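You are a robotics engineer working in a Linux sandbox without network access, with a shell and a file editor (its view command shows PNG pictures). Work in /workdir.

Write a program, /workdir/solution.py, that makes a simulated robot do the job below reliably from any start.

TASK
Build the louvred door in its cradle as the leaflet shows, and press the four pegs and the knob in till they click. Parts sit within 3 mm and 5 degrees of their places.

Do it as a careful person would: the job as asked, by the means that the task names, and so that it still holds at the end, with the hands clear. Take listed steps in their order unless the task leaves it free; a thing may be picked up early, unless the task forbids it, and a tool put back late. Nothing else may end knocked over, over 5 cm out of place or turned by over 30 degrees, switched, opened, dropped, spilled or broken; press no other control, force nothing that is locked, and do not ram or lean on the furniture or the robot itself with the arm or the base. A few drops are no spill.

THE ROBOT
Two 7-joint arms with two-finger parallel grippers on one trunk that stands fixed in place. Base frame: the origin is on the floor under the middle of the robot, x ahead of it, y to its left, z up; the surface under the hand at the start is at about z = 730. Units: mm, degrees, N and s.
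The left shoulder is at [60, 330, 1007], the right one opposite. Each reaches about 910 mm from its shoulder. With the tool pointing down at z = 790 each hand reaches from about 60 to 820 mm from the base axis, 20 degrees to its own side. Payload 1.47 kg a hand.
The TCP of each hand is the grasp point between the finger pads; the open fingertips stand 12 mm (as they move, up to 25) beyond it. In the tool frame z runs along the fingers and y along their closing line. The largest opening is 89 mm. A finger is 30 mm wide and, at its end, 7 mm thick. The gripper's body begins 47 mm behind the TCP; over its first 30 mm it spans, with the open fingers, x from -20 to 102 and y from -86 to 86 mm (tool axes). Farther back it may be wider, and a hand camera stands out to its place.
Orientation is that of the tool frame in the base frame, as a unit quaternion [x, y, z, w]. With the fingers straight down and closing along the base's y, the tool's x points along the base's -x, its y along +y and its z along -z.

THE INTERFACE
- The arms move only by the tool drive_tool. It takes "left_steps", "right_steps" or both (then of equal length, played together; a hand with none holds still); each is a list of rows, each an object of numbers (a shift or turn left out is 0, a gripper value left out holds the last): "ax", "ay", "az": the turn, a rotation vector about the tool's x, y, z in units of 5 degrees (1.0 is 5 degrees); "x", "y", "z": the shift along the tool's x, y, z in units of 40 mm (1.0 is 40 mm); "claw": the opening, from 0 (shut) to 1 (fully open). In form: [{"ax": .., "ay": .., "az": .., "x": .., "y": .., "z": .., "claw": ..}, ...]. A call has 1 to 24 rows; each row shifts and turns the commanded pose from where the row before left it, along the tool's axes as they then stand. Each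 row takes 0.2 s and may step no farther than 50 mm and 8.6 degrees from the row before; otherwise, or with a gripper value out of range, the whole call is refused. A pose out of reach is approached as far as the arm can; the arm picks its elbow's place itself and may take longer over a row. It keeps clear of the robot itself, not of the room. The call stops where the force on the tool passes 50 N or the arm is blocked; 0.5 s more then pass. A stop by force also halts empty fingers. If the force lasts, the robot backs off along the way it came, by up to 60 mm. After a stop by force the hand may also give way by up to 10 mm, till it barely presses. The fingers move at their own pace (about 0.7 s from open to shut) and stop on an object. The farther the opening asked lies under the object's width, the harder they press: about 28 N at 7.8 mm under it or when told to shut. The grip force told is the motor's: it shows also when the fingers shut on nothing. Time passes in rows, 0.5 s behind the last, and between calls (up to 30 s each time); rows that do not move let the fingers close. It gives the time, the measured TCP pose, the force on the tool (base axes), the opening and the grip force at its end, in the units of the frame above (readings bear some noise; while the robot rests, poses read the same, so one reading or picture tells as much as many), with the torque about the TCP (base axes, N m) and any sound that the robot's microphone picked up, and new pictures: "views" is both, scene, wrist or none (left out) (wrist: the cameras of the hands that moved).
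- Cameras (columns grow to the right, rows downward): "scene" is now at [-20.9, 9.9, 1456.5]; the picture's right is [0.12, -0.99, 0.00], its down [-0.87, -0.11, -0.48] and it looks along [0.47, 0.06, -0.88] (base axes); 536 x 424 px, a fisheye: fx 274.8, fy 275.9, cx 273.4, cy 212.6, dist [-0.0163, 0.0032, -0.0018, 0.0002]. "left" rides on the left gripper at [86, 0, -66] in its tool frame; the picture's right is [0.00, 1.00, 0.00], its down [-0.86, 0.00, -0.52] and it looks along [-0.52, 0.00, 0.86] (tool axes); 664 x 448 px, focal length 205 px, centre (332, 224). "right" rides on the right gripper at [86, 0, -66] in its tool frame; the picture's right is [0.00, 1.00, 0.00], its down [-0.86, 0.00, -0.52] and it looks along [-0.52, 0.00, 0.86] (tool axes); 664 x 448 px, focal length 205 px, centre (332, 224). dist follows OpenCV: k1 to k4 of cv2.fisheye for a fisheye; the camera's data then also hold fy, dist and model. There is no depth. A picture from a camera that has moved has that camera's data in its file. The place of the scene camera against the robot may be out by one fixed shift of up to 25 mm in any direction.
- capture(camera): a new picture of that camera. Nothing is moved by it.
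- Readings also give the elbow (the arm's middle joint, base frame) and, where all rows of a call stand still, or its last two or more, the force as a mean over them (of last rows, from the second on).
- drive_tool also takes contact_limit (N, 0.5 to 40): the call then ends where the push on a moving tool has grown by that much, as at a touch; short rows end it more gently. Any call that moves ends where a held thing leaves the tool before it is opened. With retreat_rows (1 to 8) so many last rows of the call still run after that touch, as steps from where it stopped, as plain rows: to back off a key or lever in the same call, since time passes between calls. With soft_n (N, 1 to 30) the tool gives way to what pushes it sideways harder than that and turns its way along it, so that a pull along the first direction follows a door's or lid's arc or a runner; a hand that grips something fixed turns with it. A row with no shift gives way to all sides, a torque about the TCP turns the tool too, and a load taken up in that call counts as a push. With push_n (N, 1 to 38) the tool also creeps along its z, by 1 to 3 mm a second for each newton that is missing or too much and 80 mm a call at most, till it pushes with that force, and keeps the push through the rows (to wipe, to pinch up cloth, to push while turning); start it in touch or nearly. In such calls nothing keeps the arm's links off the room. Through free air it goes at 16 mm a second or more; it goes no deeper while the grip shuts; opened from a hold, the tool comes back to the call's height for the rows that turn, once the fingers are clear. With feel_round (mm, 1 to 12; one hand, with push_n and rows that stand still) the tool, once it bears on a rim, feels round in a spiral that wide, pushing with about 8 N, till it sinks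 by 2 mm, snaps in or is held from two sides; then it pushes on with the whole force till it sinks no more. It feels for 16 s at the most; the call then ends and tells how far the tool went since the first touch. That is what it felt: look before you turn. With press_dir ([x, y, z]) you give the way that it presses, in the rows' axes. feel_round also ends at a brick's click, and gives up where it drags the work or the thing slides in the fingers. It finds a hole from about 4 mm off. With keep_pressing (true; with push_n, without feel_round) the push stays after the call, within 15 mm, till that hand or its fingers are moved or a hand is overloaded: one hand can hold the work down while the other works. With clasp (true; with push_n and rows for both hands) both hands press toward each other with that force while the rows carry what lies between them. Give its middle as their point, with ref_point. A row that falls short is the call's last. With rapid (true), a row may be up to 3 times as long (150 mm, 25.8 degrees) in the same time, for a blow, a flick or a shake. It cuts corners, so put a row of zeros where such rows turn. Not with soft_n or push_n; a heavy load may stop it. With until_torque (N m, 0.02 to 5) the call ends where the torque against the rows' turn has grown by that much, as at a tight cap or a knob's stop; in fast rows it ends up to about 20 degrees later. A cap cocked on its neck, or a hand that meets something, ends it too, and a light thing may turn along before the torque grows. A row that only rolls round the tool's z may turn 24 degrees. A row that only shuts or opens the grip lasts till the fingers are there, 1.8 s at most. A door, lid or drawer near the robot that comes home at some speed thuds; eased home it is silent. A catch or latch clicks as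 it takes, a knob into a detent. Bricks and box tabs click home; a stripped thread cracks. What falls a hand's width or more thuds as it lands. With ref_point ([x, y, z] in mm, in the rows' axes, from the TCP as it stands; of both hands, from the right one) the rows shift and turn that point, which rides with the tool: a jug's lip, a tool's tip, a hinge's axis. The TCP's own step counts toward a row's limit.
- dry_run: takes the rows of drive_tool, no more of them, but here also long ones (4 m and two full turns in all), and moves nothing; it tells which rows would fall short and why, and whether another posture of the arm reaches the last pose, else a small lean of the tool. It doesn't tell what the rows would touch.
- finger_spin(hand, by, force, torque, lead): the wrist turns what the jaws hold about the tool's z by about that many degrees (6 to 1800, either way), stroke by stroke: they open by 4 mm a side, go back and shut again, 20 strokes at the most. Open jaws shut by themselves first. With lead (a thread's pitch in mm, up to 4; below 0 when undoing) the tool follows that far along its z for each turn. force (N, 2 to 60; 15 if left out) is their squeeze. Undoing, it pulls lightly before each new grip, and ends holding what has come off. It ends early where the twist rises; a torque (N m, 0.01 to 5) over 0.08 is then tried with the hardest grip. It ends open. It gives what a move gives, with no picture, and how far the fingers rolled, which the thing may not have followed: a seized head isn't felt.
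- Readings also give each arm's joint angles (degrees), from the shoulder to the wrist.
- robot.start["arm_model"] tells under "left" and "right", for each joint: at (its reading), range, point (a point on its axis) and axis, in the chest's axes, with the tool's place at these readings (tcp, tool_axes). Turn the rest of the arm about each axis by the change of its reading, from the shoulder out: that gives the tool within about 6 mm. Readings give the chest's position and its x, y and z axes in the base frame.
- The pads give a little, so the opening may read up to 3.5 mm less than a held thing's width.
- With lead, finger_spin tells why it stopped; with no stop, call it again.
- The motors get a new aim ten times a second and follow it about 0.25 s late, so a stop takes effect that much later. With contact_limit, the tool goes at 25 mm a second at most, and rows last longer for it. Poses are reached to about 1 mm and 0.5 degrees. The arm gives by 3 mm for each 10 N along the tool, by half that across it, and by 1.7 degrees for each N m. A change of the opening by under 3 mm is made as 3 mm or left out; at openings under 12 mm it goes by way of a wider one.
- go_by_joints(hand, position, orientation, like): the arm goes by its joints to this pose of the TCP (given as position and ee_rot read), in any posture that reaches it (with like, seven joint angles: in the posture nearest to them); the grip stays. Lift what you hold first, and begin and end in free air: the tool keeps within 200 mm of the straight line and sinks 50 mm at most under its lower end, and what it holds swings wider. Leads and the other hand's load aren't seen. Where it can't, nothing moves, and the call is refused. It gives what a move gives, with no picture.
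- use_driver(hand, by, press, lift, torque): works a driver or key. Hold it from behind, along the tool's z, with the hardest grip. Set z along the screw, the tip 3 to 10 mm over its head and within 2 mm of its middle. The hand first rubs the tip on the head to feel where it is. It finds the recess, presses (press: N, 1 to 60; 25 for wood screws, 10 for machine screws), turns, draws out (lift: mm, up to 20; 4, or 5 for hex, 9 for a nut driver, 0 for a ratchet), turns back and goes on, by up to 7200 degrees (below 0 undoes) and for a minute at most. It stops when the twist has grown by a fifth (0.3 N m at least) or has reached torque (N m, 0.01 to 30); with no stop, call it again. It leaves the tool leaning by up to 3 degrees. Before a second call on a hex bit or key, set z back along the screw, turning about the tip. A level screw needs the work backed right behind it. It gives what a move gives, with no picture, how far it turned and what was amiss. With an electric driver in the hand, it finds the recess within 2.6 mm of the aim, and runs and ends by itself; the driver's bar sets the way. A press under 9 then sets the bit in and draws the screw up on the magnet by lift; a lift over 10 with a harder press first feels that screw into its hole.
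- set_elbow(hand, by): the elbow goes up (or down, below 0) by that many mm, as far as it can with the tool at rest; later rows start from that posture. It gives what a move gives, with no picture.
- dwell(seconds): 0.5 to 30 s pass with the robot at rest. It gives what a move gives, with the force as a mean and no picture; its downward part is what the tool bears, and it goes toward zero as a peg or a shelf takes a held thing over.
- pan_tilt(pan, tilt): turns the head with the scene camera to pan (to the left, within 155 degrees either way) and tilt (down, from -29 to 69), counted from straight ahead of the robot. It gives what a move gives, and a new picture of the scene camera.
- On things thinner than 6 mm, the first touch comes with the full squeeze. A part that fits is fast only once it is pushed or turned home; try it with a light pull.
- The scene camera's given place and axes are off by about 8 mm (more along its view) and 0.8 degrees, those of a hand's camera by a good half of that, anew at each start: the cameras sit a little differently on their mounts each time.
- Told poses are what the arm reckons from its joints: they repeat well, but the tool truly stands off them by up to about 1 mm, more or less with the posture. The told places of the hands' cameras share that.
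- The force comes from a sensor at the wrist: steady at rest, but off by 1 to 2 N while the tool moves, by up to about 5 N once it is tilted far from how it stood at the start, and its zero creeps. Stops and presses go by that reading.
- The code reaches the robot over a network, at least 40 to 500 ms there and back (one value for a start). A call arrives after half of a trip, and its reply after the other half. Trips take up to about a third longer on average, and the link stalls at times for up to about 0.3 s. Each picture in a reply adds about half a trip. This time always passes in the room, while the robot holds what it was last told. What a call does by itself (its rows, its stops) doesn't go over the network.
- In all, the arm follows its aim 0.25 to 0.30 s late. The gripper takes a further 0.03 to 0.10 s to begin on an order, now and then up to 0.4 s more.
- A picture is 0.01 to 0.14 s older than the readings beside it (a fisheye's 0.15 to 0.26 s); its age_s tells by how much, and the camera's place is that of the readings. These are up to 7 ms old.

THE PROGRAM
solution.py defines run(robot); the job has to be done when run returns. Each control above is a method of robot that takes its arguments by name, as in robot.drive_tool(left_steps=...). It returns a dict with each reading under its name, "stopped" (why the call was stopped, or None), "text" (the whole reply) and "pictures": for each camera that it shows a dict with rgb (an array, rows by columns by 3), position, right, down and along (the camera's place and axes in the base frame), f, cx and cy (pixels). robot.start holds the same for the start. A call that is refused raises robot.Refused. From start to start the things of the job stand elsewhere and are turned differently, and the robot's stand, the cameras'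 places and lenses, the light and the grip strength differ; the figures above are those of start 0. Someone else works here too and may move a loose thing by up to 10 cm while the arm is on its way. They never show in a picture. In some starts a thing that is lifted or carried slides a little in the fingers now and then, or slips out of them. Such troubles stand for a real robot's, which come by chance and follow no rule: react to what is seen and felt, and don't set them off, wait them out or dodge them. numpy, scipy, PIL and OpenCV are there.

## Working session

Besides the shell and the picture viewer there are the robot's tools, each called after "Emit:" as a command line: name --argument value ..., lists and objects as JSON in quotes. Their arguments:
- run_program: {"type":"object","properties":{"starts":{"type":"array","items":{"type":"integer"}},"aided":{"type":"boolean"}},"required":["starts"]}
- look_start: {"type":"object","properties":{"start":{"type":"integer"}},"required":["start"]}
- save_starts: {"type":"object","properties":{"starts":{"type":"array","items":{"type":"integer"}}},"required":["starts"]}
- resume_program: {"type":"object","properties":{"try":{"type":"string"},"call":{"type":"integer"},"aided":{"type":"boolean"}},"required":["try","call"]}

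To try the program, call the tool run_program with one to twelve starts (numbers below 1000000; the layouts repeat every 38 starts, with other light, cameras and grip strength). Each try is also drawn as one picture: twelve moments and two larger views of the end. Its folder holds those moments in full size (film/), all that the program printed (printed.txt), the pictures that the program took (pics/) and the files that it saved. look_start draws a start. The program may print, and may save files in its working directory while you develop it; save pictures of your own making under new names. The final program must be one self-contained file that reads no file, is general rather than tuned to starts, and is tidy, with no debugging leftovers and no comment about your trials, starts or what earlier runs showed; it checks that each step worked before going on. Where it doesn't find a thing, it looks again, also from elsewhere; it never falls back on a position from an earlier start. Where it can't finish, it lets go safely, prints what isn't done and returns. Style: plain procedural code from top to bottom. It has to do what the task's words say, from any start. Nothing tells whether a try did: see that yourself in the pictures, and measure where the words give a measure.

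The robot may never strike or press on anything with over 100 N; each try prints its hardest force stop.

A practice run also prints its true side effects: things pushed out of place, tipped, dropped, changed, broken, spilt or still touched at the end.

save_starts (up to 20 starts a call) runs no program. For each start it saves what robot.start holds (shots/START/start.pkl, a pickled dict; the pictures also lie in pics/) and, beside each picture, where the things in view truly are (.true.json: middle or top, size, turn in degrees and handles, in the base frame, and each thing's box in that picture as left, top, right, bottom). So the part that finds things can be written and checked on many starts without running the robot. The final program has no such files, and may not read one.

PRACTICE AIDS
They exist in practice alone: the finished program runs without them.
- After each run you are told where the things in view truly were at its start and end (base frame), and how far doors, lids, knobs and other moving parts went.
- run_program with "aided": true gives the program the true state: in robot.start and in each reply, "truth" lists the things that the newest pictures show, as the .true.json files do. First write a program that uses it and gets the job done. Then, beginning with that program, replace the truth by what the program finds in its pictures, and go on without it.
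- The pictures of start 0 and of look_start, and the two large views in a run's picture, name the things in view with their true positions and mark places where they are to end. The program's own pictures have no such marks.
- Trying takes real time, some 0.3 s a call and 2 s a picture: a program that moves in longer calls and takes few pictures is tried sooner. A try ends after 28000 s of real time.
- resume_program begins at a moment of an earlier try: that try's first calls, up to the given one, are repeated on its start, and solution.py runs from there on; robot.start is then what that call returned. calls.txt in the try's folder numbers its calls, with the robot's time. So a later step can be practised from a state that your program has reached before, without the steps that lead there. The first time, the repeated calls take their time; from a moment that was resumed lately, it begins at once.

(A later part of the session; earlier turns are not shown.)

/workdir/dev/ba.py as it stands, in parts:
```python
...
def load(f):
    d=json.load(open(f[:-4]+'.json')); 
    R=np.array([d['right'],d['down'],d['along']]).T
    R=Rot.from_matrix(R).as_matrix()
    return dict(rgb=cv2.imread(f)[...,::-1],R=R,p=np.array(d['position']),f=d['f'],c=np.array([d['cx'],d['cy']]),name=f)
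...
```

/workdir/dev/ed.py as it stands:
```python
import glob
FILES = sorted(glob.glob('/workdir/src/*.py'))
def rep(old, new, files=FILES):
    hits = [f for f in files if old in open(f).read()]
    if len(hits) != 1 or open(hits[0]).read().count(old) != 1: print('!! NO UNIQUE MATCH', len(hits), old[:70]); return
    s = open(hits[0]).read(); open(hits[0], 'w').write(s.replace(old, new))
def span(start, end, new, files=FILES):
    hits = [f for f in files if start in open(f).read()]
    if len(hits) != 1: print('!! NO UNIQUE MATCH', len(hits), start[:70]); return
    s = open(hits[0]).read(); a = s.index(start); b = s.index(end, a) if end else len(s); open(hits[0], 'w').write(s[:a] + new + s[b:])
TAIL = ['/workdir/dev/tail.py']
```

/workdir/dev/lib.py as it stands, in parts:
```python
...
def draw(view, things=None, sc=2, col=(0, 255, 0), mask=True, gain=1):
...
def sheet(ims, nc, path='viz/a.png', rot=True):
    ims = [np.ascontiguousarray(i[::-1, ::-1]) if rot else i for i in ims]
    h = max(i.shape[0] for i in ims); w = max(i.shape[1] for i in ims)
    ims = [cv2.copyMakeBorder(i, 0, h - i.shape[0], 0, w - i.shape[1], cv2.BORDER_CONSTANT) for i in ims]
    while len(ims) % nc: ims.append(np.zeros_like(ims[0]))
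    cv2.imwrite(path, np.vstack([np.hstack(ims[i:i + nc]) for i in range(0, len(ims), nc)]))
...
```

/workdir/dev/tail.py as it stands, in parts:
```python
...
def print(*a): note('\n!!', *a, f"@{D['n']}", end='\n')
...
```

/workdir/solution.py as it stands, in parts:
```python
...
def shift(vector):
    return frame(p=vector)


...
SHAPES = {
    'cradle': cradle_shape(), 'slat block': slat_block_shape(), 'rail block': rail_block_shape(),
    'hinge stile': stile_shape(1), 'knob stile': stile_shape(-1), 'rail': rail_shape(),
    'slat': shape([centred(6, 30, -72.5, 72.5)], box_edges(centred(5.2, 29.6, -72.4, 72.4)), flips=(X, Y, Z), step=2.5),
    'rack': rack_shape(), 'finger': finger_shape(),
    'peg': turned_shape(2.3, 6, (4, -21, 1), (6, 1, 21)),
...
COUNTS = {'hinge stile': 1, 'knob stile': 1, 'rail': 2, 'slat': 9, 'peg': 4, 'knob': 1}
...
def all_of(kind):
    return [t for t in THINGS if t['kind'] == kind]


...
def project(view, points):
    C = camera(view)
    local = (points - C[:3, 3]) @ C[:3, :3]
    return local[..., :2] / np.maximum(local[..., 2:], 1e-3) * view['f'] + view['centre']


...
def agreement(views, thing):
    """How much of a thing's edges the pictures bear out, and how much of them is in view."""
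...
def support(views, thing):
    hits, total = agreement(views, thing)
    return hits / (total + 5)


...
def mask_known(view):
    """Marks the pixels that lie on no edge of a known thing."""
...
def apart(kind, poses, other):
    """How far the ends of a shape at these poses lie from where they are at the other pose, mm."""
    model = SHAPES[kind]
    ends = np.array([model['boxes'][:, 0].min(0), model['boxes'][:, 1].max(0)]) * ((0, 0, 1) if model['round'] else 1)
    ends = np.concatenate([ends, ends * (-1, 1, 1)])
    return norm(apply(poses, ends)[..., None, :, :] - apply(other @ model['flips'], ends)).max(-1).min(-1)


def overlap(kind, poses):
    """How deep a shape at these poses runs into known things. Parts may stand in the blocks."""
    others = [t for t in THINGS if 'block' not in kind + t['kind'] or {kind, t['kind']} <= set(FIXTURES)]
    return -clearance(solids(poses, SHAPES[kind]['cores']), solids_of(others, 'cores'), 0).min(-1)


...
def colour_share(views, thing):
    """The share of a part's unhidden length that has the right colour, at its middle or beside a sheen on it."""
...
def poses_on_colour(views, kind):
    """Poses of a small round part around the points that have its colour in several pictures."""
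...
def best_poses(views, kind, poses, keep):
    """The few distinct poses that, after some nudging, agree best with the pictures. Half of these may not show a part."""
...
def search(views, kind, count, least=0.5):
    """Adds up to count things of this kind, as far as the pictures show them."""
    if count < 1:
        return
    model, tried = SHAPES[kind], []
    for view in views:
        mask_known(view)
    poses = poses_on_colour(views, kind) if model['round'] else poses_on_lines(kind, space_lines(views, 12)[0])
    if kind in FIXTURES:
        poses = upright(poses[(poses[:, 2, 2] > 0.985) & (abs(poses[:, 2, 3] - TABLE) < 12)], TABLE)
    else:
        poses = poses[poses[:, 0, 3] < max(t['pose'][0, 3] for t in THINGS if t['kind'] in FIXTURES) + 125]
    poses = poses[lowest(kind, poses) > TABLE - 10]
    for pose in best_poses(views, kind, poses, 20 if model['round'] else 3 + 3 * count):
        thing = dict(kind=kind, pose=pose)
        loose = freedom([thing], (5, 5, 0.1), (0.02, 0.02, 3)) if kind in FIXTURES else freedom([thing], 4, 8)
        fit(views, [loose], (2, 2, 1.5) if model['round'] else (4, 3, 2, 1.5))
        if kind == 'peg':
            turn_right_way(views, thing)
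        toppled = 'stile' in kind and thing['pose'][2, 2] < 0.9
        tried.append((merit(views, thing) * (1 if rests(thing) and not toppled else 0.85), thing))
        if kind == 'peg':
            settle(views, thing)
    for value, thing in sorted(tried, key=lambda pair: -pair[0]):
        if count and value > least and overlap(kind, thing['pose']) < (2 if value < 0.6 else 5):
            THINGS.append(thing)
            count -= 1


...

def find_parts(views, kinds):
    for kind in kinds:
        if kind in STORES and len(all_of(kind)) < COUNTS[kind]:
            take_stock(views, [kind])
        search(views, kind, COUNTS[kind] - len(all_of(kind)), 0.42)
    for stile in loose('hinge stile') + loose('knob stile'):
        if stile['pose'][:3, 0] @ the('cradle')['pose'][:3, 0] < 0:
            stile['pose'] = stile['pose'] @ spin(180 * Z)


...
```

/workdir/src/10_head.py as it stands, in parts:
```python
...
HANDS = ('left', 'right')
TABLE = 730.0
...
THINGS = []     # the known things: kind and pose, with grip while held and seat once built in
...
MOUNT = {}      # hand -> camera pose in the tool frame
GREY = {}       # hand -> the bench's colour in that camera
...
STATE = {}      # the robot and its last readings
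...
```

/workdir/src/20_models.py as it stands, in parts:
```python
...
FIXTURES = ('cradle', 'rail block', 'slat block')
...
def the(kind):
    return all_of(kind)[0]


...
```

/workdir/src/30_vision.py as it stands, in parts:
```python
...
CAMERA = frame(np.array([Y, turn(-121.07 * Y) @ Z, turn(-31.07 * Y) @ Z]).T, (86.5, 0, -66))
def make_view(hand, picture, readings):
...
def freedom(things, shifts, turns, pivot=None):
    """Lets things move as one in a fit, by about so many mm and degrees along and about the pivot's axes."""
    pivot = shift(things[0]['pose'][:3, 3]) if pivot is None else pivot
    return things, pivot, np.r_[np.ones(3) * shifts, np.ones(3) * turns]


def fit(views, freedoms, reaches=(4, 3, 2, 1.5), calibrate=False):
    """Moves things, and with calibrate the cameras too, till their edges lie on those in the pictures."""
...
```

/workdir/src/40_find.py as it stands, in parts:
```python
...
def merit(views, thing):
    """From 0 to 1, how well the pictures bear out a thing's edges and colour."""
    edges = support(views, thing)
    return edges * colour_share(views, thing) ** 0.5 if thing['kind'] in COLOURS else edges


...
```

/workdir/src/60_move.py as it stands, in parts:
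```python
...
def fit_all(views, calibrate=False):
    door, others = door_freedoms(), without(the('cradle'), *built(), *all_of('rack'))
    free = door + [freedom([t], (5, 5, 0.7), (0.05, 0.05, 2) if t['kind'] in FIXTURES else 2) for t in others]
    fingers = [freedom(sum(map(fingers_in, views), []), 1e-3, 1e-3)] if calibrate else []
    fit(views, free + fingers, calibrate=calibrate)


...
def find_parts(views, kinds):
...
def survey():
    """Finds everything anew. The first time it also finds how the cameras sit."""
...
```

```bash
cd /workdir && cat dev/lib.py | head -70; sed -n '1,60p' src/30_vision.py; grep -n "STORES\b\|LAID_DOWN\|^COLOURS\|^FITS" src/10_head.py src/20_models.py
```

```text
# loads the source parts into this namespace, for offline work
import glob, pickle, time, sys, os
for _f in sorted(glob.glob('/workdir/src/*.py')): exec(compile(open(_f).read(), _f, 'exec'))
np.set_printoptions(precision=2, suppress=True, linewidth=200)
def six(T): return np.r_[T[:3, 3], Rotation.from_matrix(T[:3, :3]).as_rotvec(degrees=True)]
def old_views(path):
    for h in HANDS: MOUNT[h] = CAMERA.copy()
    L = pickle.load(open(path, 'rb'))
    return [make_view(h, p, r) for h, r, p in L], L
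def draw(view, things=None, sc=2, col=(0, 255, 0), mask=True, gain=1):
    things = THINGS if things is None else things
    rgb = (255 * (view['rgb'] / 255) ** (1 / gain)).astype(np.uint8)
    im = cv2.resize(rgb[..., ::-1], None, fx=sc, fy=sc, interpolation=cv2.INTER_CUBIC)
    if mask:
        m = cv2.resize(view['free'].astype(np.uint8), None, fx=sc, fy=sc, interpolation=cv2.INTER_NEAREST)
        im[cv2.morphologyEx(m, cv2.MORPH_GRADIENT, np.ones((2, 2), np.uint8)) > 0] = (255, 0, 255)
    if things:
        for t, c in zip(things, visible(view, things)):
            for q in project(view, apply(t['pose'], SHAPES[t['kind']]['points'][c])):
                x, y = np.round((q + 0.5) * sc - 0.5).astype(int); im[y:y + 1 + (sc > 2), x:x + 1 + (sc > 2)] = col
    return im
def sheet(ims, nc, path='viz/a.png', rot=True):
    ims = [np.ascontiguousarray(i[::-1, ::-1]) if rot else i for i in ims]
    h = max(i.shape[0] for i in ims); w = max(i.shape[1] for i in ims)
    ims = [cv2.copyMakeBorder(i, 0, h - i.shape[0], 0, w - i.shape[1], cv2.BORDER_CONSTANT) for i in ims]
    while len(ims) % nc: ims.append(np.zeros_like(ims[0]))
    cv2.imwrite(path, np.vstack([np.hstack(ims[i:i + nc]) for i in range(0, len(ims), nc)]))
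STARTS = (0, 1, 6, 7, 15, 17, 18, 19, 23, 30, 33, 35)
def survey_views(s):
    views, L = old_views(f'runs/009_start{s}/log.pkl'); st = pickle.load(open(f'shots/{s}/start.pkl', 'rb'))
    return views, [make_view(h, st['pictures'][h], st) for h in HANDS], L
def mounts(): return [np.r_[MOUNT[h][:3,3]-CAMERA[:3,3],six(inverse(CAMERA)@MOUNT[h])[3:]] for h in HANDS]
def edge_index(model):
    e = model['edges']; out = []; P = model['points']
    step = 1.5 if (model['round'] or model is SHAPES['finger']) else None
    for st in (3.0, 2.5, 1.5, 2.0):
        ln = norm(e[:, 1] - e[:, 0]); c = np.maximum(np.where(ln < 5, 1, 3), ln // st).astype(int)
        if c.sum() == len(P): return np.repeat(np.arange(len(e)), c)
def edge_obs(views, thing, acc, key=None, reach=2.5):
    model = SHAPES[thing['kind']]; idx = edge_index(model)
    for v in views:
        c = visible(v, [thing])[0]
        if len(c) < 3: continue
        points, across, offset, weight = match_edges(v, thing, c, reach); C = camera(v)
        local = (points - C[:3, 3]) @ C[:3, :3]
        pull = np.c_[across, -np.sum(across * local[:, :2], 1) / local[:, 2]] * v['f'] / local[:, 2:] @ C[:3, :3].T @ thing['pose'][:3, :3]
        acc.setdefault(key or thing['kind'], []).append(np.c_[idx[c], pull, offset, weight])
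def edge_report(acc, key, kind=None, minlen=5, minn=30):
    A = np.concatenate(acc[key]); model = SHAPES[kind or key]
    for k, e in enumerate(model['edges']):
        a = A[A[:, 0] == k]
        if len(a) < minn or norm(e[1] - e[0]) < minlen: continue
        x = np.zeros(3)
        for sc in (2, 1, .5, .4, .4):
            w = a[:, 5] / (1 + ((a[:, 4] - a[:, 1:4] @ x) / sc) ** 2)
            H = a[:, 1:4].T @ (w[:, None] * a[:, 1:4]); x = np.linalg.solve(H + 0.004 * np.trace(H) * np.eye(3) + 1e-9 * np.eye(3), a[:, 1:4].T @ (w * a[:, 4]))
        r = a[:, 4] - a[:, 1:4] @ x; ev = np.linalg.eigvalsh(H)
        print(key, ' '.join(f'{a_:g}' if abs(a_ - b_) < .01 else f'{a_:.0f}..{b_:.0f}' for a_, b_ in zip(e[0].round(1), e[1].round(1))), 'off', x.round(1), f'n={len(a)} sup={np.mean(np.sqrt(a[:,5])*(abs(r)<.8)):.2f} c={ev[1]/max(ev[2],1e-9):.2f}')
def truth_things(T):
    out = {}
    for i, t in enumerate(T):
        k = {'louvre slat': 'slat', 'tenoned rail': 'rail', 'walnut peg': 'peg'}.get(t['name'], t['name'])
        if 'stile' in k: out[k] = dict(kind=k, pose=frame(turn(((t['yaw'] + 180) % 180 - 90) * Z), t['centre']))
        elif t['tilt'] == 0: out[f'{k} {i}'] = dict(kind=k, pose=frame(turn((t['yaw'] + 90) * Z), t['centre']))
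    return out

def compare(T):
    out = []; used = set()
    for t in T:
        k = {'louvre slat': 'slat', 'tenoned rail': 'rail', 'walnut peg': 'peg'}.get(t['name'], t['name'])


# ---------------------------------------------------------------- pictures and edge fitting

CAMERA = frame(np.array([Y, turn(-121.07 * Y) @ Z, turn(-31.07 * Y) @ Z]).T, (86.5, 0, -66))


def make_view(hand, picture, readings):
    axes = Rotation.from_matrix(np.array([picture['right'], picture['down'], picture['along']]).T).as_matrix()
    rgb = picture['rgb']
    view = dict(hand=hand, tool=frame(axes @ CAMERA[:3, :3].T, readings[hand + '_position']), rgb=rgb,
                image=cv2.GaussianBlur(rgb.astype(np.float32), (0, 0), 0.6), f=picture['f'],
                centre=np.array([picture['cx'], picture['cy']]) - 0.5, width=readings[hand + '_grip_width'])
    mask_hand(view)
    return view


def mask_hand(view):
    """Marks the pixels that are free of the hand itself and of the picture's border."""
    rows, columns = view['rgb'].shape[:2]
    grid = np.stack(np.meshgrid(np.arange(0.5, columns, 2), np.arange(0.5, rows, 2)), -1)
    mount = MOUNT[view['hand']]
    far = mount[:3, 3] + 400 * rays(view, grid.reshape(-1, 2)) @ view['tool'][:3, :3]
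    frames, half = solids(np.eye(4), gripper_boxes(view['width'])[:-4])
    covered = blocked(mount[:3, 3], far, frames, half + 1.2).reshape(grid.shape[:2])
    view['free'] = np.zeros((rows, columns), bool)
    view['free'][4:-4, 4:-4] = ~covered.repeat(2, 0).repeat(2, 1)[4:rows - 4, 4:columns - 4]


def camera(view):
    return view['tool'] @ MOUNT[view['hand']]


def rays(view, pixels):
    flat = (pixels - view['centre']) / view['f']
    return unit(np.concatenate([flat, np.ones_like(flat[..., :1])], -1)) @ camera(view)[:3, :3].T


def project(view, points):
    C = camera(view)
    local = (points - C[:3, 3]) @ C[:3, :3]
    return local[..., :2] / np.maximum(local[..., 2:], 1e-3) * view['f'] + view['centre']


def pixel_index(view, pixels):
    rows, columns = view['free'].shape
    return (np.clip(pixels[..., 1] + 0.5, 0, rows - 1).astype(int),
            np.clip(pixels[..., 0] + 0.5, 0, columns - 1).astype(int))


def blocked(eye, points, frames, half):
    """Whether one of the boxes lies between the eye and each point."""
    out = np.zeros(len(points), bool)
    sight = points - eye
    length = norm(sight)
    for T, size in zip(frames, half):
        middle = T[:3, 3] - eye
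        near = np.flatnonzero((middle @ middle - (sight @ middle / length) ** 2 < size @ size) & ~out)
        origin, way = -middle @ T[:3, :3], sight[near] @ T[:3, :3] + 1e-9
        first, second = (-size - origin) / way, (size - origin) / way
src/20_models.py:150:COLOURS = {'hinge stile': WOOD, 'knob stile': WOOD, 'rail': WOOD, 'slat': ((0.02, 0.75, 0), (0.12, 0.3, 0.7)),
src/20_models.py:154:STORES = {
src/20_models.py:161:LAID_DOWN = {'peg': [frame(turn(yaw * Z) @ turn(90 * Y), (0, y, 36)) for y in (-20, 50) for yaw in (0, 90, 270)],
```

```bash
cd /workdir && sed -n '148,166p' src/20_models.py; sed -n '/^def look(/,/^def fit_door_from/p' src/60_move.py; ls runs/049_start387/pics | grep png | sort -n | head -20 | tr '\n' ' '; ls runs/049_start387/pics | grep png | sort -n | awk -F_ '$1>530 && $1<600' | tr '\n' ' '
```

```text
# Colours against the grey bench, as redness, warmth and brightness (see tints), and their spread.
WOOD = (-0.03, 0.6, 0.1), (0.11, 0.25, 0.7)
COLOURS = {'hinge stile': WOOD, 'knob stile': WOOD, 'rail': WOOD, 'slat': ((0.02, 0.75, 0), (0.12, 0.3, 0.7)),
           'peg': ((0.1, 0.29, -0.7), (0.07, 0.15, 0.45)), 'knob': ((0, -0.04, 0.75), (0.08, 0.12, 0.3))}

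# Where the parts are kept: block, and poses in the block's frame.
STORES = {
    'slat': ('slat block', [shift((x, y, 78.5)) for x in (-70, 0, 70) for y in (-60, 0, 60)]),
    'rail': ('rail block', [shift((35, y, 90)) for y in (-40, 40)]),
    'peg': ('rail block', [shift((-35, y, 29)) for y in (-38, 0, 38, 76)]),
    'knob': ('rail block', [shift((-35, -76, 36.5))]),
}
# Where a part can lie on top of its block between two grips.
LAID_DOWN = {'peg': [frame(turn(yaw * Z) @ turn(90 * Y), (0, y, 36)) for y in (-20, 50) for yaw in (0, 90, 270)],
             'rail': [frame(turn(90 * Z) @ turn(90 * Y), (20, 10, 44))]}


def all_of(kind):
    return [t for t in THINGS if t['kind'] == kind]
def look(hand):
    reply = command('drive_tool', **{hand + '_steps': [{}]}, views='wrist')
    return make_view(hand, reply['pictures'][hand], reply)


# Where each hand's camera stands to see the whole bench: x, y and the tool's yaw.
LOOKOUTS = {'left': ((300, 330, 25), (300, 130, 25), (450, 130, 25), (450, 330, 25), (430, 120, 90), (560, 200, 160)),
            'right': ((280, -240, -25), (280, -20, -25), (470, -20, -25), (470, -240, -25),
                      (400, 0, -90), (560, -100, -160))}


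def look_over_bench(scatter):
    """Pictures of the whole bench, taken from above all that may stand on it."""
    views, CLUTTER[:] = [], [((200, -700, TABLE), (1000, 700, 975))]
    for hand in HANDS:
        set_opening(hand, 0)
        for x, y, yaw in LOOKOUTS[hand]:
            place = np.array([x, y, 1100]) + RANDOM.uniform(-scatter, scatter, 3) * (1, 1, 0)
            travel_to_any(hand, (frame(pointing(yaw, -15), place) @ shift(-CAMERA[:3, 3]))[None])
            views.append(look(hand))
    return views


def look_closely(points, height):
    """Pictures from straight above each of these points, by the hand on their side, as low as is safe."""
    hand, views = HANDS[int(points[:, 1].mean() < 100)], []
    set_opening(hand, 0)
    for point in points:
        for rise in (0, 50, 100, 200):
            place = point * (1, 1, 0) + (height + rise) * Z
            tools = frame([pointing(yaw, -10) for yaw in range(0, 360, 45)], place) @ shift(-CAMERA[:3, 3])
            tools = tools[clearance(hand_solids(tools, 0), joined([hard_solids(), clutter_solids()])).min(1) > 19]
            if len(tools) and np.isfinite(postures(hand, tools[:, None])[1]).any():
                with suppress(Trouble):
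                    travel_to_any(hand, tools)
                    views.append(look(hand))
                    break
    return views


# ---------------------------------------------------------------- keeping track of things

def built():
    return [t for t in THINGS if 'seat' in t]


def loose(kind):
    return [t for t in all_of(kind) if 'seat' not in t]


def level_door():
    """Sets the cradle flat on the bench and what is built into its seats."""
    cradle = the('cradle')
    cradle['pose'] = upright(cradle['pose'], TABLE)
    for part in built():
        part['pose'] = cradle['pose'] @ part['seat']


def door_freedoms(shifts=2):
    parts = [t for t in built() if 'home' in t]
    play = [freedom([t], 0.25, 0.08) if 'stile' in t['kind'] else freedom([t], 0.5, 0.6) for t in parts]
    return [freedom([the('cradle')] + parts, shifts, 0.25)] + play


def fit_door_from(views, pose):
000_left.png 000_right.png 000_scene.png 005_left.png 007_left.png 010_left.png 013_left.png 017_left.png 021_left.png 026_right.png 029_right.png 032_right.png 036_right.png 040_right.png 043_right.png 049_left.png 059_left.png 063_left.png 065_left.png 068_left.png 538_left.png 544_left.png 547_left.png 549_left.png 553_left.png 556_left.png 559_left.png 563_right.png 566_right.png 569_right.png 572_right.png 575_right.png 578_right.png 582_right.png 584_right.png 586_right.png 588_right.png 590_right.png 592_right.png 595_right.png 
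```

```bash
cd /workdir && cat > dev/replay.py <<'EOF'
# views from the pictures of a run; first survey replayed
exec(open('/workdir/dev/lib.py').read())
import json, types
def pic(run, n, hand=None):
    f = glob.glob(f'runs/{run}/pics/{n:03d}_{hand or "[lr]*"}.png')[0]; c = json.load(open(f[:-3] + 'json'))
    c['rgb'] = cv2.imread(f)[..., ::-1].copy(); hand = f.split('_')[-1][:-4]
    R = Rotation.from_matrix(np.array([c['right'], c['down'], c['along']]).T).as_matrix() @ CAMERA[:3, :3].T
    return hand, c, np.array(c['position']) - R @ np.array([86.0, 0, -66])
def pic_view(run, n, width=0, hand=None):
    hand, c, p = pic(run, n, hand); v = make_view(hand, c, {hand + '_position': p, hand + '_grip_width': width}); v['n'] = n; return v
def numbers(run): return sorted(int(os.path.basename(f).split('_')[0]) for f in glob.glob(f'runs/{run}/pics/*.png'))
def first_survey(run):
    THINGS.clear(); GREY.clear(); MOUNT.update({h: CAMERA for h in HANDS})
    start = dict(pictures={})
    for h in HANDS:
        _, c, p = pic(run, 0, h); start['pictures'][h] = c; start[h + '_position'] = p; start[h + '_grip_width'] = 88.8
    STATE['robot'] = types.SimpleNamespace(start=start)
    ns = [n for n in numbers(run) if n][:12]
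    g = globals(); g['park'] = lambda: None; g['look_over_bench'] = lambda s: [pic_view(run, n) for n in ns]
    return survey()
def show(kinds=('peg', 'knob'), views=None):
    for t in THINGS:
        if t['kind'] in kinds: print(' ', t['kind'], t['pose'][:3, 3], t['pose'][:3, 2], views and round(merit(views, t), 2))
def close_sets(run):
    """runs of pictures taken straight down from TABLE + 200"""
    out, cur = [], []
    for n in numbers(run):
        if not n: continue
        _, c, _ = pic(run, n)
        if abs(c['position'][2] - 930) < 1.5 and c['along'][2] < -0.9: cur.append(n)
        else:
            if len(cur) > 3: out.append(cur)
            cur = []
    return out
EOF
cat > /tmp/a.py <<'EOF'
exec(open('dev/replay.py').read())
run = '049_start387'
t=time.time(); views = first_survey(run); print(time.time()-t); show(views=views)
pickle.dump((THINGS, MOUNT, GREY), open('/tmp/s387.pkl', 'wb'))
print(close_sets(run))
for ns in close_sets(run):
    THINGS[:] = [t for t in THINGS if t['kind'] in FIXTURES]
    vs = [pic_view(run, n) for n in ns[:6]]
    for fixture in FIXTURES[1:]: fit(vs, [freedom([the(fixture)], (8, 8, 0.1), (0.02, 0.02, 5))], (12, 8, 5, 3))
    fit_all(vs); find_parts(vs, ('knob', 'peg')); print(ns); show(views=vs)
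EOF
python /tmp/a.py
```

```text
37.15300631523132
  peg [ 492.34 -194.63  759.74] [-0.01  0.    1.  ] 0.75
  knob [ 530.57 -195.53  765.14] [-0.03  0.05  1.  ] 0.66
  peg [387.65 -79.23 736.  ] [ 0.89 -0.45 -0.  ] 0.6
  peg [ 489.34 -124.29  759.09] [-0.  0.  1.] 0.59
  peg [ 379.16 -244.49  736.  ] [0.28 0.96 0.  ] 0.53
[[582, 584, 586, 588, 590, 592], [708, 710, 712, 714, 716, 718], [832, 834, 836, 838, 840, 842], [891, 893, 895, 897, 899, 901], [950, 952, 955, 957, 959, 961], [1010, 1012, 1014, 1016, 1018, 1020]]
[582, 584, 586, 588, 590, 592]
  knob [ 530.15 -194.9   765.5 ] [-0.01 -0.01  1.  ] 0.54
  peg [ 492.01 -194.96  759.41] [-0.    0.01  1.  ] 0.6
  peg [387.69 -79.9  736.  ] [ 0.89 -0.45  0.  ] 0.64
  peg [ 378.62 -245.1   736.  ] [0.34 0.94 0.  ] 0.52
  peg [ 489.77 -125.54  760.14] [-0.  0.  1.] 0.38
[708, 710, 712, 714, 716, 718]
  knob [ 530.37 -195.38  765.45] [-0.04 -0.02  1.  ] 0.57
  peg [ 393.22 -152.68  766.  ] [1.   0.01 0.  ] 0.47
  peg [ 378.24 -245.89  732.45] [ 0.13  0.92 -0.36] 0.51
[832, 834, 836, 838, 840, 842]
  knob [ 530.18 -195.66  765.49] [-0.01 -0.01  1.  ] 0.55
  peg [ 473.6  -160.91  766.  ] [0. 1. 0.] 0.5
[891, 893, 895, 897, 899, 901]
  knob [ 530.19 -195.47  765.53] [-0.02 -0.01  1.  ] 0.57
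  peg [ 473.66 -160.91  766.  ] [0.01 1.   0.  ] 0.47
[950, 952, 955, 957, 959, 961]
  knob [ 530.52 -195.28  765.68] [-0.04 -0.03  1.  ] 0.59
  peg [ 473.94 -160.95  766.  ] [0.01 1.   0.  ] 0.5
[1010, 1012, 1014, 1016, 1018, 1020]
  knob [ 530.2  -195.58  765.38] [-0.02 -0.01  1.  ] 0.53
  peg [ 473.67 -160.88  766.  ] [0. 1. 0.] 0.48
  peg [ 489.78 -125.72  759.43] [0.37 0.03 0.93] 0.61
```

```bash
cd /workdir && sed -n '/^def support/,/^def /p;/^def agreement/,/^def /p;/^def overlap/,/^def /p;/^def mask_known/,/^def /p;/^def visible/,/^def /p' solution.py; grep -n "'rail block'" src/20_models.py; sed -n '/^def block_shape/,/^def /p;/^def round_shape/,/^def /p' src/20_models.py; cat > /tmp/a.py <<'EOF'
exec(open('dev/replay.py').read())
run = '049_start387'
T, M, G = pickle.load(open('/tmp/s387.pkl', 'rb')); THINGS[:] = T; MOUNT.update(M); GREY.update(G)
ims = []
for ns in close_sets(run):
    THINGS[:] = [t for t in THINGS if t['kind'] in FIXTURES]
    vs = [pic_view(run, n) for n in ns[:6]]
    fit_all(vs)
    peg = dict(kind='peg', pose=shift((489.7, -125.3, 759)))
    fit(vs, [freedom([peg], 4, 8)], (4, 2, 2, 1.5))
    print(ns, peg['pose'][:3, 3], peg['pose'][:3, 2], 'sup', support(vs, peg), 'col', colour_share(vs, peg), 'overlap', overlap('peg', peg['pose']), [np.round(agreement([v], peg), 1) for v in vs])
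    for v in vs: mask_known(v)
    P = poses_on_colour(vs, 'peg'); print('  nearest seed', apart('peg', P, peg['pose']).min())
    B = best_poses(vs, 'peg', P, 20); print('  best', apart('peg', B, peg['pose']).round())
    if ns[0] in (708, 832):
        for v in vs:
            q = project(v, peg['pose'][None, :3, 3])[0].round().astype(int)
            im = draw(v, [the('rail block'), peg], sc=5, mask=False); im = cv2.copyMakeBorder(im, 400, 400, 400, 400, cv2.BORDER_CONSTANT)
            ims.append(im[400 + 5 * q[1] - 100:400 + 5 * q[1] + 100, 400 + 5 * q[0] - 100:400 + 5 * q[0] + 100])
sheet(ims, 6)
EOF
python /tmp/a.py
```

```text
def visible(view, things):
    """For each thing, the edge samples that this view can show."""
    eye = camera(view)[:3, 3]
    chosen, points = [], []
    for thing in things:
        model = SHAPES[thing['kind']]
        world = apply(thing['pose'], model['points'])
        shown = facing(model, apply(inverse(thing['pose']), eye[None])[0])
        shown &= thing['view'] is view if 'view' in thing else view['free'][pixel_index(view, project(view, world))]
        chosen.append(np.flatnonzero(shown))
        points.append(world[shown])
    present = {id(t): t for t in [*THINGS, *things] if t.get('view', view) is view}
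    frames, half = solids_of(present.values(), 'cores')
    hidden = np.split(blocked(eye, np.concatenate(points), frames, half - 0.6), np.cumsum([len(c) for c in chosen]))
    return [c[~h] for c, h in zip(chosen, hidden)]


def match_edges(view, thing, chosen, reach):
def agreement(views, thing):
    """How much of a thing's edges the pictures bear out, and how much of them is in view."""
    model, hits, total = SHAPES[thing['kind']], 0, 0
    for view in views:
        chosen = visible(view, [thing])[0]
        if len(chosen):
            points, _, offset, contrast = match_edges(view, thing, chosen, 1.5)
            sight = unit(points - camera(view)[:3, 3]) @ thing['pose'][:3, :3]
            weight = model['weight'][chosen] * norm(np.cross(sight, model['tangent'][chosen]))
            hits += np.sum(weight * np.sqrt(contrast) * np.exp(-(offset / 0.9) ** 4))
            total += weight.sum()
    return hits, total


def support(views, thing):
def support(views, thing):
    hits, total = agreement(views, thing)
    return hits / (total + 5)


# ---------------------------------------------------------------- finding things

def edge_map(view):
def mask_known(view):
    """Marks the pixels that lie on no edge of a known thing."""
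    known = np.zeros(view['free'].shape, np.uint8)
    for thing, chosen in zip(THINGS, visible(view, THINGS) if THINGS else []):
        model = SHAPES[thing['kind']]
        points = model['points'][chosen] + np.array([-1, 0, 1])[:, None, None] * model['tangent'][chosen]
        known[pixel_index(view, project(view, apply(thing['pose'], points)))] = 1
    view['unexplained'] = view['free'] & (cv2.dilate(known, np.ones((3, 3))) == 0)


def flat_lines(view, shortest):
def overlap(kind, poses):
    """How deep a shape at these poses runs into known things. Parts may stand in the blocks."""
    others = [t for t in THINGS if 'block' not in kind + t['kind'] or {kind, t['kind']} <= set(FIXTURES)]
    return -clearance(solids(poses, SHAPES[kind]['cores']), solids_of(others, 'cores'), 0).min(-1)


def tints(pixels):
138:    'cradle': cradle_shape(), 'slat block': slat_block_shape(), 'rail block': rail_block_shape(),
145:FIXTURES = ('cradle', 'rail block', 'slat block')
156:    'rail': ('rail block', [shift((35, y, 90)) for y in (-40, 40)]),
157:    'peg': ('rail block', [shift((-35, y, 29)) for y in (-38, 0, 38, 76)]),
158:    'knob': ('rail block', [shift((-35, -76, 36.5))]),
[582, 584, 586, 588, 590, 592] [ 489.17 -124.87  759.03] [-0.01  0.01  1.  ] sup 0.719829488761461 col 0.6248629484325647 overlap -0.0 [array([ 75.2, 101.9]), array([0, 0]), array([78.1, 97.8]), array([54.4, 85.3]), array([53.7, 73.1]), array([0, 0])]
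  nearest seed 4.225476647612386
  best [131. 184. 182. 181. 181. 184. 187. 182.  72. 184. 193. 200. 188. 131. 183. 191. 189. 195. 194. 209.]
[708, 710, 712, 714, 716, 718] [ 489.36 -125.35  759.04] [-0.02  0.02  1.  ] sup 0.7314504374020449 col 0.5592815266301234 overlap -0.0 [array([ 84. , 100.9]), array([ 9.4, 14.8]), array([79.8, 97.8]), array([62. , 88.8]), array([46. , 77.1]), array([0, 0])]
  nearest seed 4.598582038586496
  best [124. 120. 105. 123. 181. 124. 115. 121. 120. 180. 117. 112. 182. 186. 185. 118. 121. 123. 118. 102.]
[832, 834, 836, 838, 840, 842] [ 489.82 -125.29  758.81] [ 0.03 -0.02  1.  ] sup 0.7239471641361943 col 0.5606040345536994 overlap -0.0 [array([72. , 97.2]), array([30.2, 33.9]), array([68.5, 83.1]), array([46.6, 78.2]), array([57.8, 82.5]), array([0, 0])]
  nearest seed 4.6934502840179055
  best [66. 59. 66. 58. 34. 40. 66. 57. 57. 70. 54. 55. 58. 69. 57. 64. 59. 77. 61. 53.]
[891, 893, 895, 897, 899, 901] [ 489.07 -124.8   759.14] [ 0.17 -0.06  0.98] sup 0.7744442800842469 col 0.6215234553674236 overlap -0.0 [array([ 86.8, 101.8]), array([24.5, 33.4]), array([66.2, 80.2]), array([57.5, 74.8]), array([57.6, 82.7]), array([0, 0])]
  nearest seed 5.901435198732971
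  best [67. 59. 66. 60. 61. 66. 64. 71. 70. 55. 57. 59. 17. 65. 65. 22. 66. 66. 36. 57.]
[950, 952, 955, 957, 959, 961] [ 489.24 -125.05  759.27] [ 0.26 -0.05  0.96] sup 0.7445834060069508 col 0.6540736658016926 overlap -0.0 [array([ 88.2, 103.3]), array([13.9, 19.6]), array([60.2, 79.5]), array([48.7, 65.6]), array([60.1, 90.9]), array([0, 0])]
  nearest seed 6.978240398957072
  best [66. 65. 60. 59. 60. 56. 67. 61. 16. 61. 61. 70. 41. 61. 12. 58. 72. 57. 66. 52.]
[1010, 1012, 1014, 1016, 1018, 1020] [ 491.14 -125.03  759.9 ] [-0.13 -0.22  0.97] sup 0.3103271048863639 col 0.4781137421117004 overlap -0.0 [array([46.7, 89. ]), array([4.2, 4.5]), array([27.6, 91.2]), array([18.5, 97.6]), array([19.5, 88.4]), array([0, 0])]
  nearest seed 7.153440058066572
  best [71. 69. 14. 55. 21. 70. 57. 71. 54. 36. 69. 70. 69. 60. 60. 52. 56. 63. 53. 69.]
```

View /workdir/viz/a.png

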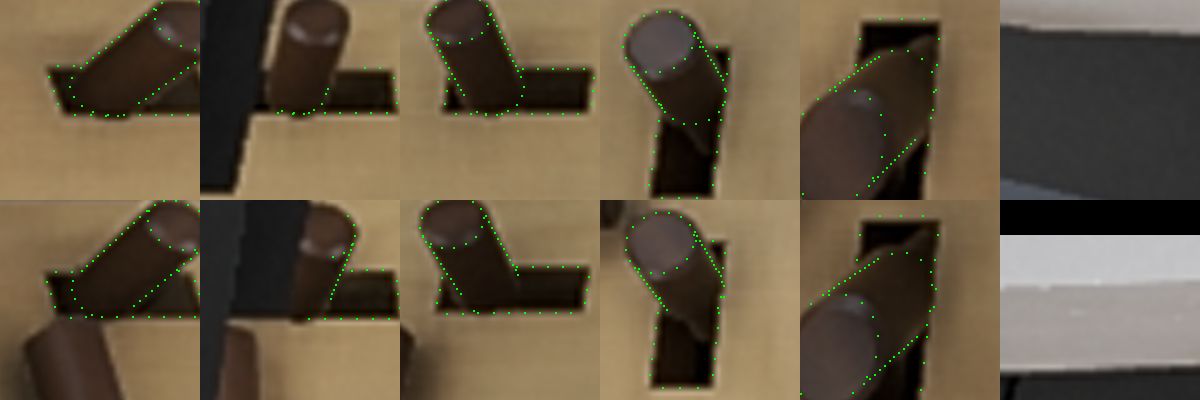

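```bash
cd /workdir && nproc && sed -n '/^def risk/,/^def riders/p' solution.py
```

```text
2
def risk(stops, hard):
    """A cost for bringing the hand to a series of stops, each given as tool poses and openings."""
    shape_of_all, clutter = stops[0][0].shape[:-2], clutter_solids()
    tilt = np.degrees(np.arccos(np.clip(-stops[0][0][..., 2, 2], -1, 1))).ravel()
    worst = np.where(tilt < 92, 0, np.inf)
    for tools, widths in stops:
        live = np.flatnonzero(np.isfinite(worst))
        boxes = hand_solids(tools.reshape(-1, 4, 4)[live], np.broadcast_to(widths, shape_of_all).ravel()[live])
        gap = clearance(boxes, hard, 14)
        fingers, body = gap[:, :4].min(1), gap[:, 4:].min(1)
        free = (fingers > -1) & (body > -1)
        fingers, body = fingers[free], body[free]
        to_clutter = clearance((boxes[0][free], boxes[1][free]), clutter, 20).min(1)
        cost = 2 * np.exp(-fingers / 2) + 5 * np.exp(-body / 4) + 20 * ((fingers < 0.3) | (body < 2.5))
        cost += np.where(to_clutter > 0, 25 * np.exp(-abs(to_clutter) / 5), np.inf)
        worst[live[free]], worst[live[~free]] = np.maximum(worst[live[free]], cost), np.inf
    return (worst + (tilt / 60) ** 2).reshape(shape_of_all)


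def backed(tools, distance):
    return tools @ shift(-distance * Z)


def equivalents(kind, pose):
    """The poses that a part cannot be told from; a round one is rolled with its x or z axis upward first."""
    if not SHAPES[kind]['round']:
        return pose @ SHAPES[kind]['flips']
    roll = np.degrees(np.arctan2(pose[2, 1], pose[2, 0]))
    return pose @ spin((roll + np.arange(0, 360, 15))[:, None] * Z)


def weight(kind):
    return 6e-6 * np.prod(SHAPES[kind]['boxes'][:, 1] - SHAPES[kind]['boxes'][:, 0], axis=1).sum()


def sagging(kind, grasps, poses):
    """A cost for holding a part off its middle, for each grasp and pose of the part."""
    return norm((poses[:, :3, :3] @ grasps['contact'].T)[:, :2].transpose(2, 0, 1)) * weight(kind) / 36


def letting_go(width):
    return np.maximum(12.2, width + 6)


def pick_options(part, grasps):
    """For each grasp and each equivalent pose of the part: the tool poses of the pick and their cost."""
    poses = equivalents(part['kind'], part['pose'])[:None if SHAPES[part['kind']]['round'] else 1]
    tools, opening = poses @ grasps['tool'][:, None], grasps['opening'][:, None]
    stops = [(backed(tools, back), opening) for back in (0, 20, HOVER)] + [(tools, grasps['width'][:, None])]
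    cost = risk(stops, hard_solids(part)) + sagging(part['kind'], grasps, poses)
    return np.stack([backed(tools, HOVER), tools, shift(LIFT * Z) @ tools], 2), cost


def mouth_pose(berth, kind):
    """The pose of a part that is about to enter a berth, and the direction out of it."""
    base = berth['owner']['pose']
    way = base[:3, :3] @ berth['way']
    return shift(berth['depth'] * way) @ base @ berth['pose'], way


def place_options(part, grasps, berths):
    """For each grasp and each way into the berths: the tool poses of the placing and their cost.

    It is shaky to push a part in that the camera sees end on or cannot see go in, or that is held by narrow edges.
    """
    kind, legs, costs = part['kind'], [], []
    for berth in berths:
        mouth, way = mouth_pose(berth, kind)
        poses = equivalents(kind, mouth)
        tools, opening = poses @ grasps['tool'][:, None], letting_go(grasps['width'])[:, None]
        before, inside = shift(STAND_OFF * way) @ tools, shift(-berth['push'] * way) @ tools
        stops = [(backed(inside, back), opening) for back in (0, 20, HOVER)] + [(before, grasps['width'][:, None])]
        eyes = tools @ CAMERA
        sight = unit(mouth[:3, 3] + SHAPES[kind]['boxes'][..., 2].min() * way - eyes[..., :3, 3])
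        unseen = abs(np.sum(sight * eyes[..., :3, 1], -1)) > 0.63
        end_on = (kind == 'slat') * np.exp(-(1 + sight @ way) / 0.012)
        shaky = (1.5 * (1 + sight @ way) + 4 * end_on + 6 * unseen + 8 * grasps['narrow'][:, None]) * (berth['push'] > 0)
        costs.append(risk(stops, hard_solids(part)) + sagging(kind, grasps, poses) + shaky)
        legs.append(np.stack([before, inside, backed(inside, HOVER)], 2))
    return np.concatenate(legs, 1), np.concatenate(costs, 1)


def stretch(hand, legs):
    """A quick guess at the cost of reaching tool poses."""
    distance = norm(backed(legs, 247)[..., :3, 3] - ARM[hand]['point'][0]).max(-1)
    return np.where(distance < 715, np.exp((distance - 690) / 40), np.inf)


def shortlist(costs, groups):
    """The rows and columns of a table's cheapest entries, with one row of each group at most in a column."""
    row, column = np.unravel_index(np.argsort(costs, axis=None)[:np.isfinite(costs).sum()], costs.shape)
    first = np.sort(np.unique(groups[row] * costs.shape[1] + column, return_index=True)[1])[:60]
    return row[first], column[first]


def plan_transfer(part, berths):
    """The best hand and grasp that can both pick a part and put it into one of the berths, or None."""
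    grasps = grasps_of(part['kind'])
    picks, pick_costs = pick_options(part, grasps)
    usable = np.isfinite(pick_costs.min(1))
    grasps, picks, pick_costs = {key: value[usable] for key, value in grasps.items()}, picks[usable], pick_costs[usable]
    places, place_costs = place_options(part, grasps, berths)
    turned = np.unique(grasps['tool'][:, :3, :3].round(2) + 0, axis=0, return_inverse=True)[1].ravel()
    best = None
    for hand in HANDS:
        taking, putting = grasps['cost'][:, None] + pick_costs + stretch(hand, picks), place_costs + stretch(hand, places)
        g, i = shortlist(taking + putting.min(1, keepdims=True), turned)
        guess = np.full(taking.shape, np.inf)
        guess[turned[g], i] = postures(hand, picks[g, i])[1] if len(g) else 0
        g, j = shortlist(putting + (taking + guess[turned]).min(1, keepdims=True), turned)
        if not len(g):
            continue
        i = (taking + guess[turned])[g].argmin(1)
        q, effort = postures(hand, np.concatenate([picks[g, i], places[g, j]]))
        change = abs(q[:len(g)] - q[len(g):]).max(1) / 300 + 0.6 * (hand != STATE['working'])
        cost = taking[g, i] + putting[g, j] + effort[:len(g)] + effort[len(g):] + change
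        k = cost.argmin()
        if cost[k] < (best['cost'] if best else np.inf):
            best = dict(part=part, hand=hand, posture=q[k], cost=cost[k], tool=grasps['tool'][g[k]],
                        pose=equivalents(part['kind'], part['pose'])[i[k]],
                        pads=apply(inverse(grasps['tool'][g[k]]), grasps['contact'][g[k], None])[0],
                        width=grasps['width'][g[k]], opening=grasps['opening'][g[k]], place=places[g[k], j[k], 0])
    return best


def easiest_way(legs, costs):
    """Of several series of tool poses with their costs: the whole cost, hand, posture and number of the best one."""
    best = np.inf, None, None, None
    for hand in HANDS:
        total = costs + stretch(hand, legs) + 0.6 * (hand != STATE['working'])
        options = np.argsort(total)[:min(80, np.isfinite(total).sum())]
        if len(options):
            q, effort = postures(hand, legs[options])
            k = (total[options] + effort).argmin()
            best = min(best, (total[options[k]] + effort[k], hand, q[k], options[k]), key=lambda way: way[0])
    return best


def riders(thing):
```

```bash
cd /workdir && grep -n "^EASY\|^TIGHT\|^RASH\|^STATE\|^CLUTTER\|^THINGS\|^GREY\|^MOUNT" solution.py; cat > /tmp/e.py <<'EOF'
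exec(open('dev/ed.py').read())
rep('''    """Adds up to count things of this kind, as far as the pictures show them."""
    if count < 1:
        return
    model, tried = SHAPES[kind], []
''', '''    """Adds up to count things of this kind, as far as the pictures show them. Tells whether it found any."""
    if count < 1:
        return False
    model, tried, known = SHAPES[kind], [], len(THINGS)
''')
rep('''        if count and value > least and overlap(kind, thing['pose']) < (2 if value < 0.6 else 5):
            THINGS.append(thing)
            count -= 1
''', '''        if len(THINGS) < known + count and value > least and overlap(kind, thing['pose']) < (2 if value < 0.6 else 5):
            THINGS.append(thing)
    return len(THINGS) > known
''')
rep('''def find_parts(views, kinds):
''', '''def find_parts(views, kinds):
    """Looks for the parts that are missing. After a find it looks again: a plain part outshines a half hidden one."""
''')
rep('''        search(views, kind, COUNTS[kind] - len(all_of(kind)), 0.42)
''', '''        while search(views, kind, COUNTS[kind] - len(all_of(kind)), 0.42):
            continue
''')
EOF
python /tmp/e.py; cat > /tmp/a.py <<'EOF'
exec(open('dev/replay.py').read())
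import re
_s = search
def search(views, kind, count, least=0.5):
    n = len(THINGS); t = time.time(); r = _s(views, kind, count, least)
    if count > 0 and kind in COUNTS and 'stile' not in kind: print(f'   search {kind} {count} {time.time()-t:.0f}s ->', [(t['pose'][:3, 3].round().tolist(), round(float(t['pose'][2, 2]), 1), round(merit(views, t), 2)) for t in THINGS[n:]], flush=True)
    return r
for run in sys.argv[1:]:
    print('==', run); views = first_survey(run); pickle.dump((THINGS, MOUNT, GREY), open(f'/tmp/{run}.pkl', 'wb'))
    print('  first', [(t['kind'], t['pose'][:3, 3].round().tolist()) for t in THINGS if SHAPES[t['kind']]['round']])
    for ns in close_sets(run):
        THINGS[:] = [t for t in THINGS if t['kind'] in FIXTURES]
        vs = [pic_view(run, n) for n in ns[:6]]
        for fixture in FIXTURES[1:]: fit(vs, [freedom([the(fixture)], (8, 8, 0.1), (0.02, 0.02, 5))], (12, 8, 5, 3))
        fit_all(vs); print('  close', ns[0]); find_parts(vs, ('knob', 'peg'))
EOF
export OMP_NUM_THREADS=1 OPENBLAS_NUM_THREADS=1; (python /tmp/a.py 049_start387 049_start382 > /tmp/o1 2>&1 &  python /tmp/a.py 049_start395 049_start404 049_start412 049_start416 > /tmp/o2 2>&1; wait); cat /tmp/o1 /tmp/o2
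```

```text
21:THINGS = []     # the known things: kind and pose, with grip while held and seat once built in
22:CLUTTER = []    # boxes around things that are no part of the job
23:MOUNT = {}      # hand -> camera pose in the tool frame
24:GREY = {}       # hand -> the bench's colour in that camera
27:STATE = {}      # the robot and its last readings
1068:EASY, TIGHT, RASH = 12, 21, 45      # costs of plans: taken at once, better with more room made first, never taken
== 049_start387
   search rail 1 3s -> [([468.0, -267.0, 745.0], 0.0, np.float64(0.81))]
   search peg 3 8s -> [([388.0, -79.0, 736.0], -0.0, np.float64(0.6)), ([489.0, -124.0, 759.0], 1.0, np.float64(0.59)), ([379.0, -244.0, 736.0], 0.0, np.float64(0.53))]
  first [('peg', [492.0, -195.0, 760.0]), ('knob', [531.0, -196.0, 765.0]), ('peg', [388.0, -79.0, 736.0]), ('peg', [489.0, -124.0, 759.0]), ('peg', [379.0, -244.0, 736.0])]
  close 582
   search peg 3 3s -> [([388.0, -80.0, 736.0], 0.0, np.float64(0.64)), ([379.0, -245.0, 736.0], 0.0, np.float64(0.52)), ([490.0, -126.0, 760.0], 1.0, np.float64(0.38))]
  close 708
   search peg 4 3s -> [([393.0, -153.0, 766.0], 0.0, np.float64(0.47)), ([378.0, -246.0, 732.0], -0.4, np.float64(0.51))]
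   search peg 2 2s -> [([489.0, -125.0, 759.0], 1.0, np.float64(0.51))]
   search peg 1 2s -> []
  close 832
   search peg 4 2s -> [([474.0, -161.0, 766.0], 0.0, np.float64(0.5))]
   search peg 3 2s -> []
  close 891
   search peg 4 2s -> [([474.0, -161.0, 766.0], 0.0, np.float64(0.47))]
   search peg 3 2s -> [([488.0, -125.0, 760.0], 1.0, np.float64(0.59))]
   search peg 2 2s -> []
  close 950
   search peg 4 2s -> [([474.0, -161.0, 766.0], 0.0, np.float64(0.5))]
   search peg 3 2s -> [([488.0, -125.0, 760.0], 0.9, np.float64(0.58))]
   search peg 2 2s -> []
  close 1010
   search peg 4 2s -> [([474.0, -161.0, 766.0], 0.0, np.float64(0.48)), ([490.0, -126.0, 759.0], 0.9, np.float64(0.61))]
   search peg 2 2s -> []
== 049_start382
   search peg 2 8s -> [([226.0, -175.0, 736.0], 0.0, np.float64(0.6))]
   search peg 1 8s -> []
  first [('peg', [270.0, -160.0, 760.0]), ('peg', [270.0, -121.0, 760.0]), ('knob', [269.0, -236.0, 765.0]), ('peg', [226.0, -175.0, 736.0])]
  close 455
   search peg 2 4s -> [([225.0, -176.0, 736.0], 0.0, np.float64(0.64))]
   search peg 1 4s -> []
  close 609
   search peg 4 4s -> [([307.0, -275.0, 736.0], -0.0, np.float64(0.52))]
   search peg 3 3s -> []
== 049_start395
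   search rail 1 3s -> [([477.0, -224.0, 769.0], -0.0, np.float64(0.83))]
   search peg 1 9s -> [([331.0, -114.0, 736.0], 0.0, np.float64(0.71))]
  first [('peg', [371.0, -192.0, 759.0]), ('peg', [372.0, -153.0, 759.0]), ('peg', [373.0, -115.0, 759.0]), ('knob', [370.0, -230.0, 764.0]), ('peg', [331.0, -114.0, 736.0])]
  close 483
   search peg 3 4s -> [([331.0, -115.0, 736.0], 0.0, np.float64(0.56)), ([371.0, -153.0, 760.0], 1.0, np.float64(0.4))]
   search peg 1 3s -> []
== 049_start404
   search peg 4 8s -> [([224.0, -14.0, 736.0], 0.0, np.float64(0.65)), ([379.0, -35.0, 736.0], -0.0, np.float64(0.64))]
   search peg 2 9s -> [([360.0, -233.0, 736.0], 0.0, np.float64(0.75)), ([302.0, -240.0, 736.0], 0.0, np.float64(0.69))]
  first [('knob', [270.0, -187.0, 765.0]), ('peg', [224.0, -14.0, 736.0]), ('peg', [379.0, -35.0, 736.0]), ('peg', [360.0, -233.0, 736.0]), ('peg', [302.0, -240.0, 736.0])]
  close 445
   search peg 4 4s -> [([361.0, -233.0, 736.0], -0.0, np.float64(0.45)), ([225.0, -14.0, 736.0], 0.0, np.float64(0.59)), ([379.0, -35.0, 736.0], -0.0, np.float64(0.59)), ([302.0, -240.0, 736.0], -0.0, np.float64(0.52))]
  close 628
   search knob 1 3s -> [([270.0, -162.0, 765.0], 1.0, np.float64(0.65))]
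   search peg 4 2s -> [([303.0, -240.0, 736.0], 0.0, np.float64(0.48))]
   search peg 3 2s -> []
== 049_start412
   search peg 3 8s -> [([336.0, -39.0, 736.0], 0.0, np.float64(0.73)), ([384.0, -280.0, 736.0], 0.0, np.float64(0.64)), ([281.0, -95.0, 736.0], 0.0, np.float64(0.55))]
  first [('peg', [319.0, -198.0, 760.0]), ('knob', [319.0, -237.0, 765.0]), ('peg', [336.0, -39.0, 736.0]), ('peg', [384.0, -280.0, 736.0]), ('peg', [281.0, -95.0, 736.0])]
  close 449
   search peg 3 3s -> [([335.0, -39.0, 736.0], 0.0, np.float64(0.46)), ([384.0, -279.0, 736.0], 0.0, np.float64(0.68)), ([281.0, -95.0, 736.0], -0.0, np.float64(0.64))]
  close 636
   search knob 1 3s -> [([318.0, -212.0, 765.0], 1.0, np.float64(0.53))]
   search peg 4 2s -> [([384.0, -278.0, 736.0], 0.0, np.float64(0.62))]
   search peg 3 2s -> []
== 049_start416
   search peg 2 8s -> []
  first [('peg', [270.0, -211.0, 760.0]), ('peg', [270.0, -173.0, 760.0]), ('knob', [270.0, -287.0, 765.0])]
  close 466
   search peg 2 4s -> [([228.0, -236.0, 736.0], 0.0, np.float64(0.68)), ([314.0, -329.0, 736.0], 0.0, np.float64(0.56))]
  close 628
   search knob 1 3s -> []
   search peg 4 3s -> [([314.0, -329.0, 736.0], 0.0, np.float64(0.58))]
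   search peg 3 3s -> []
```

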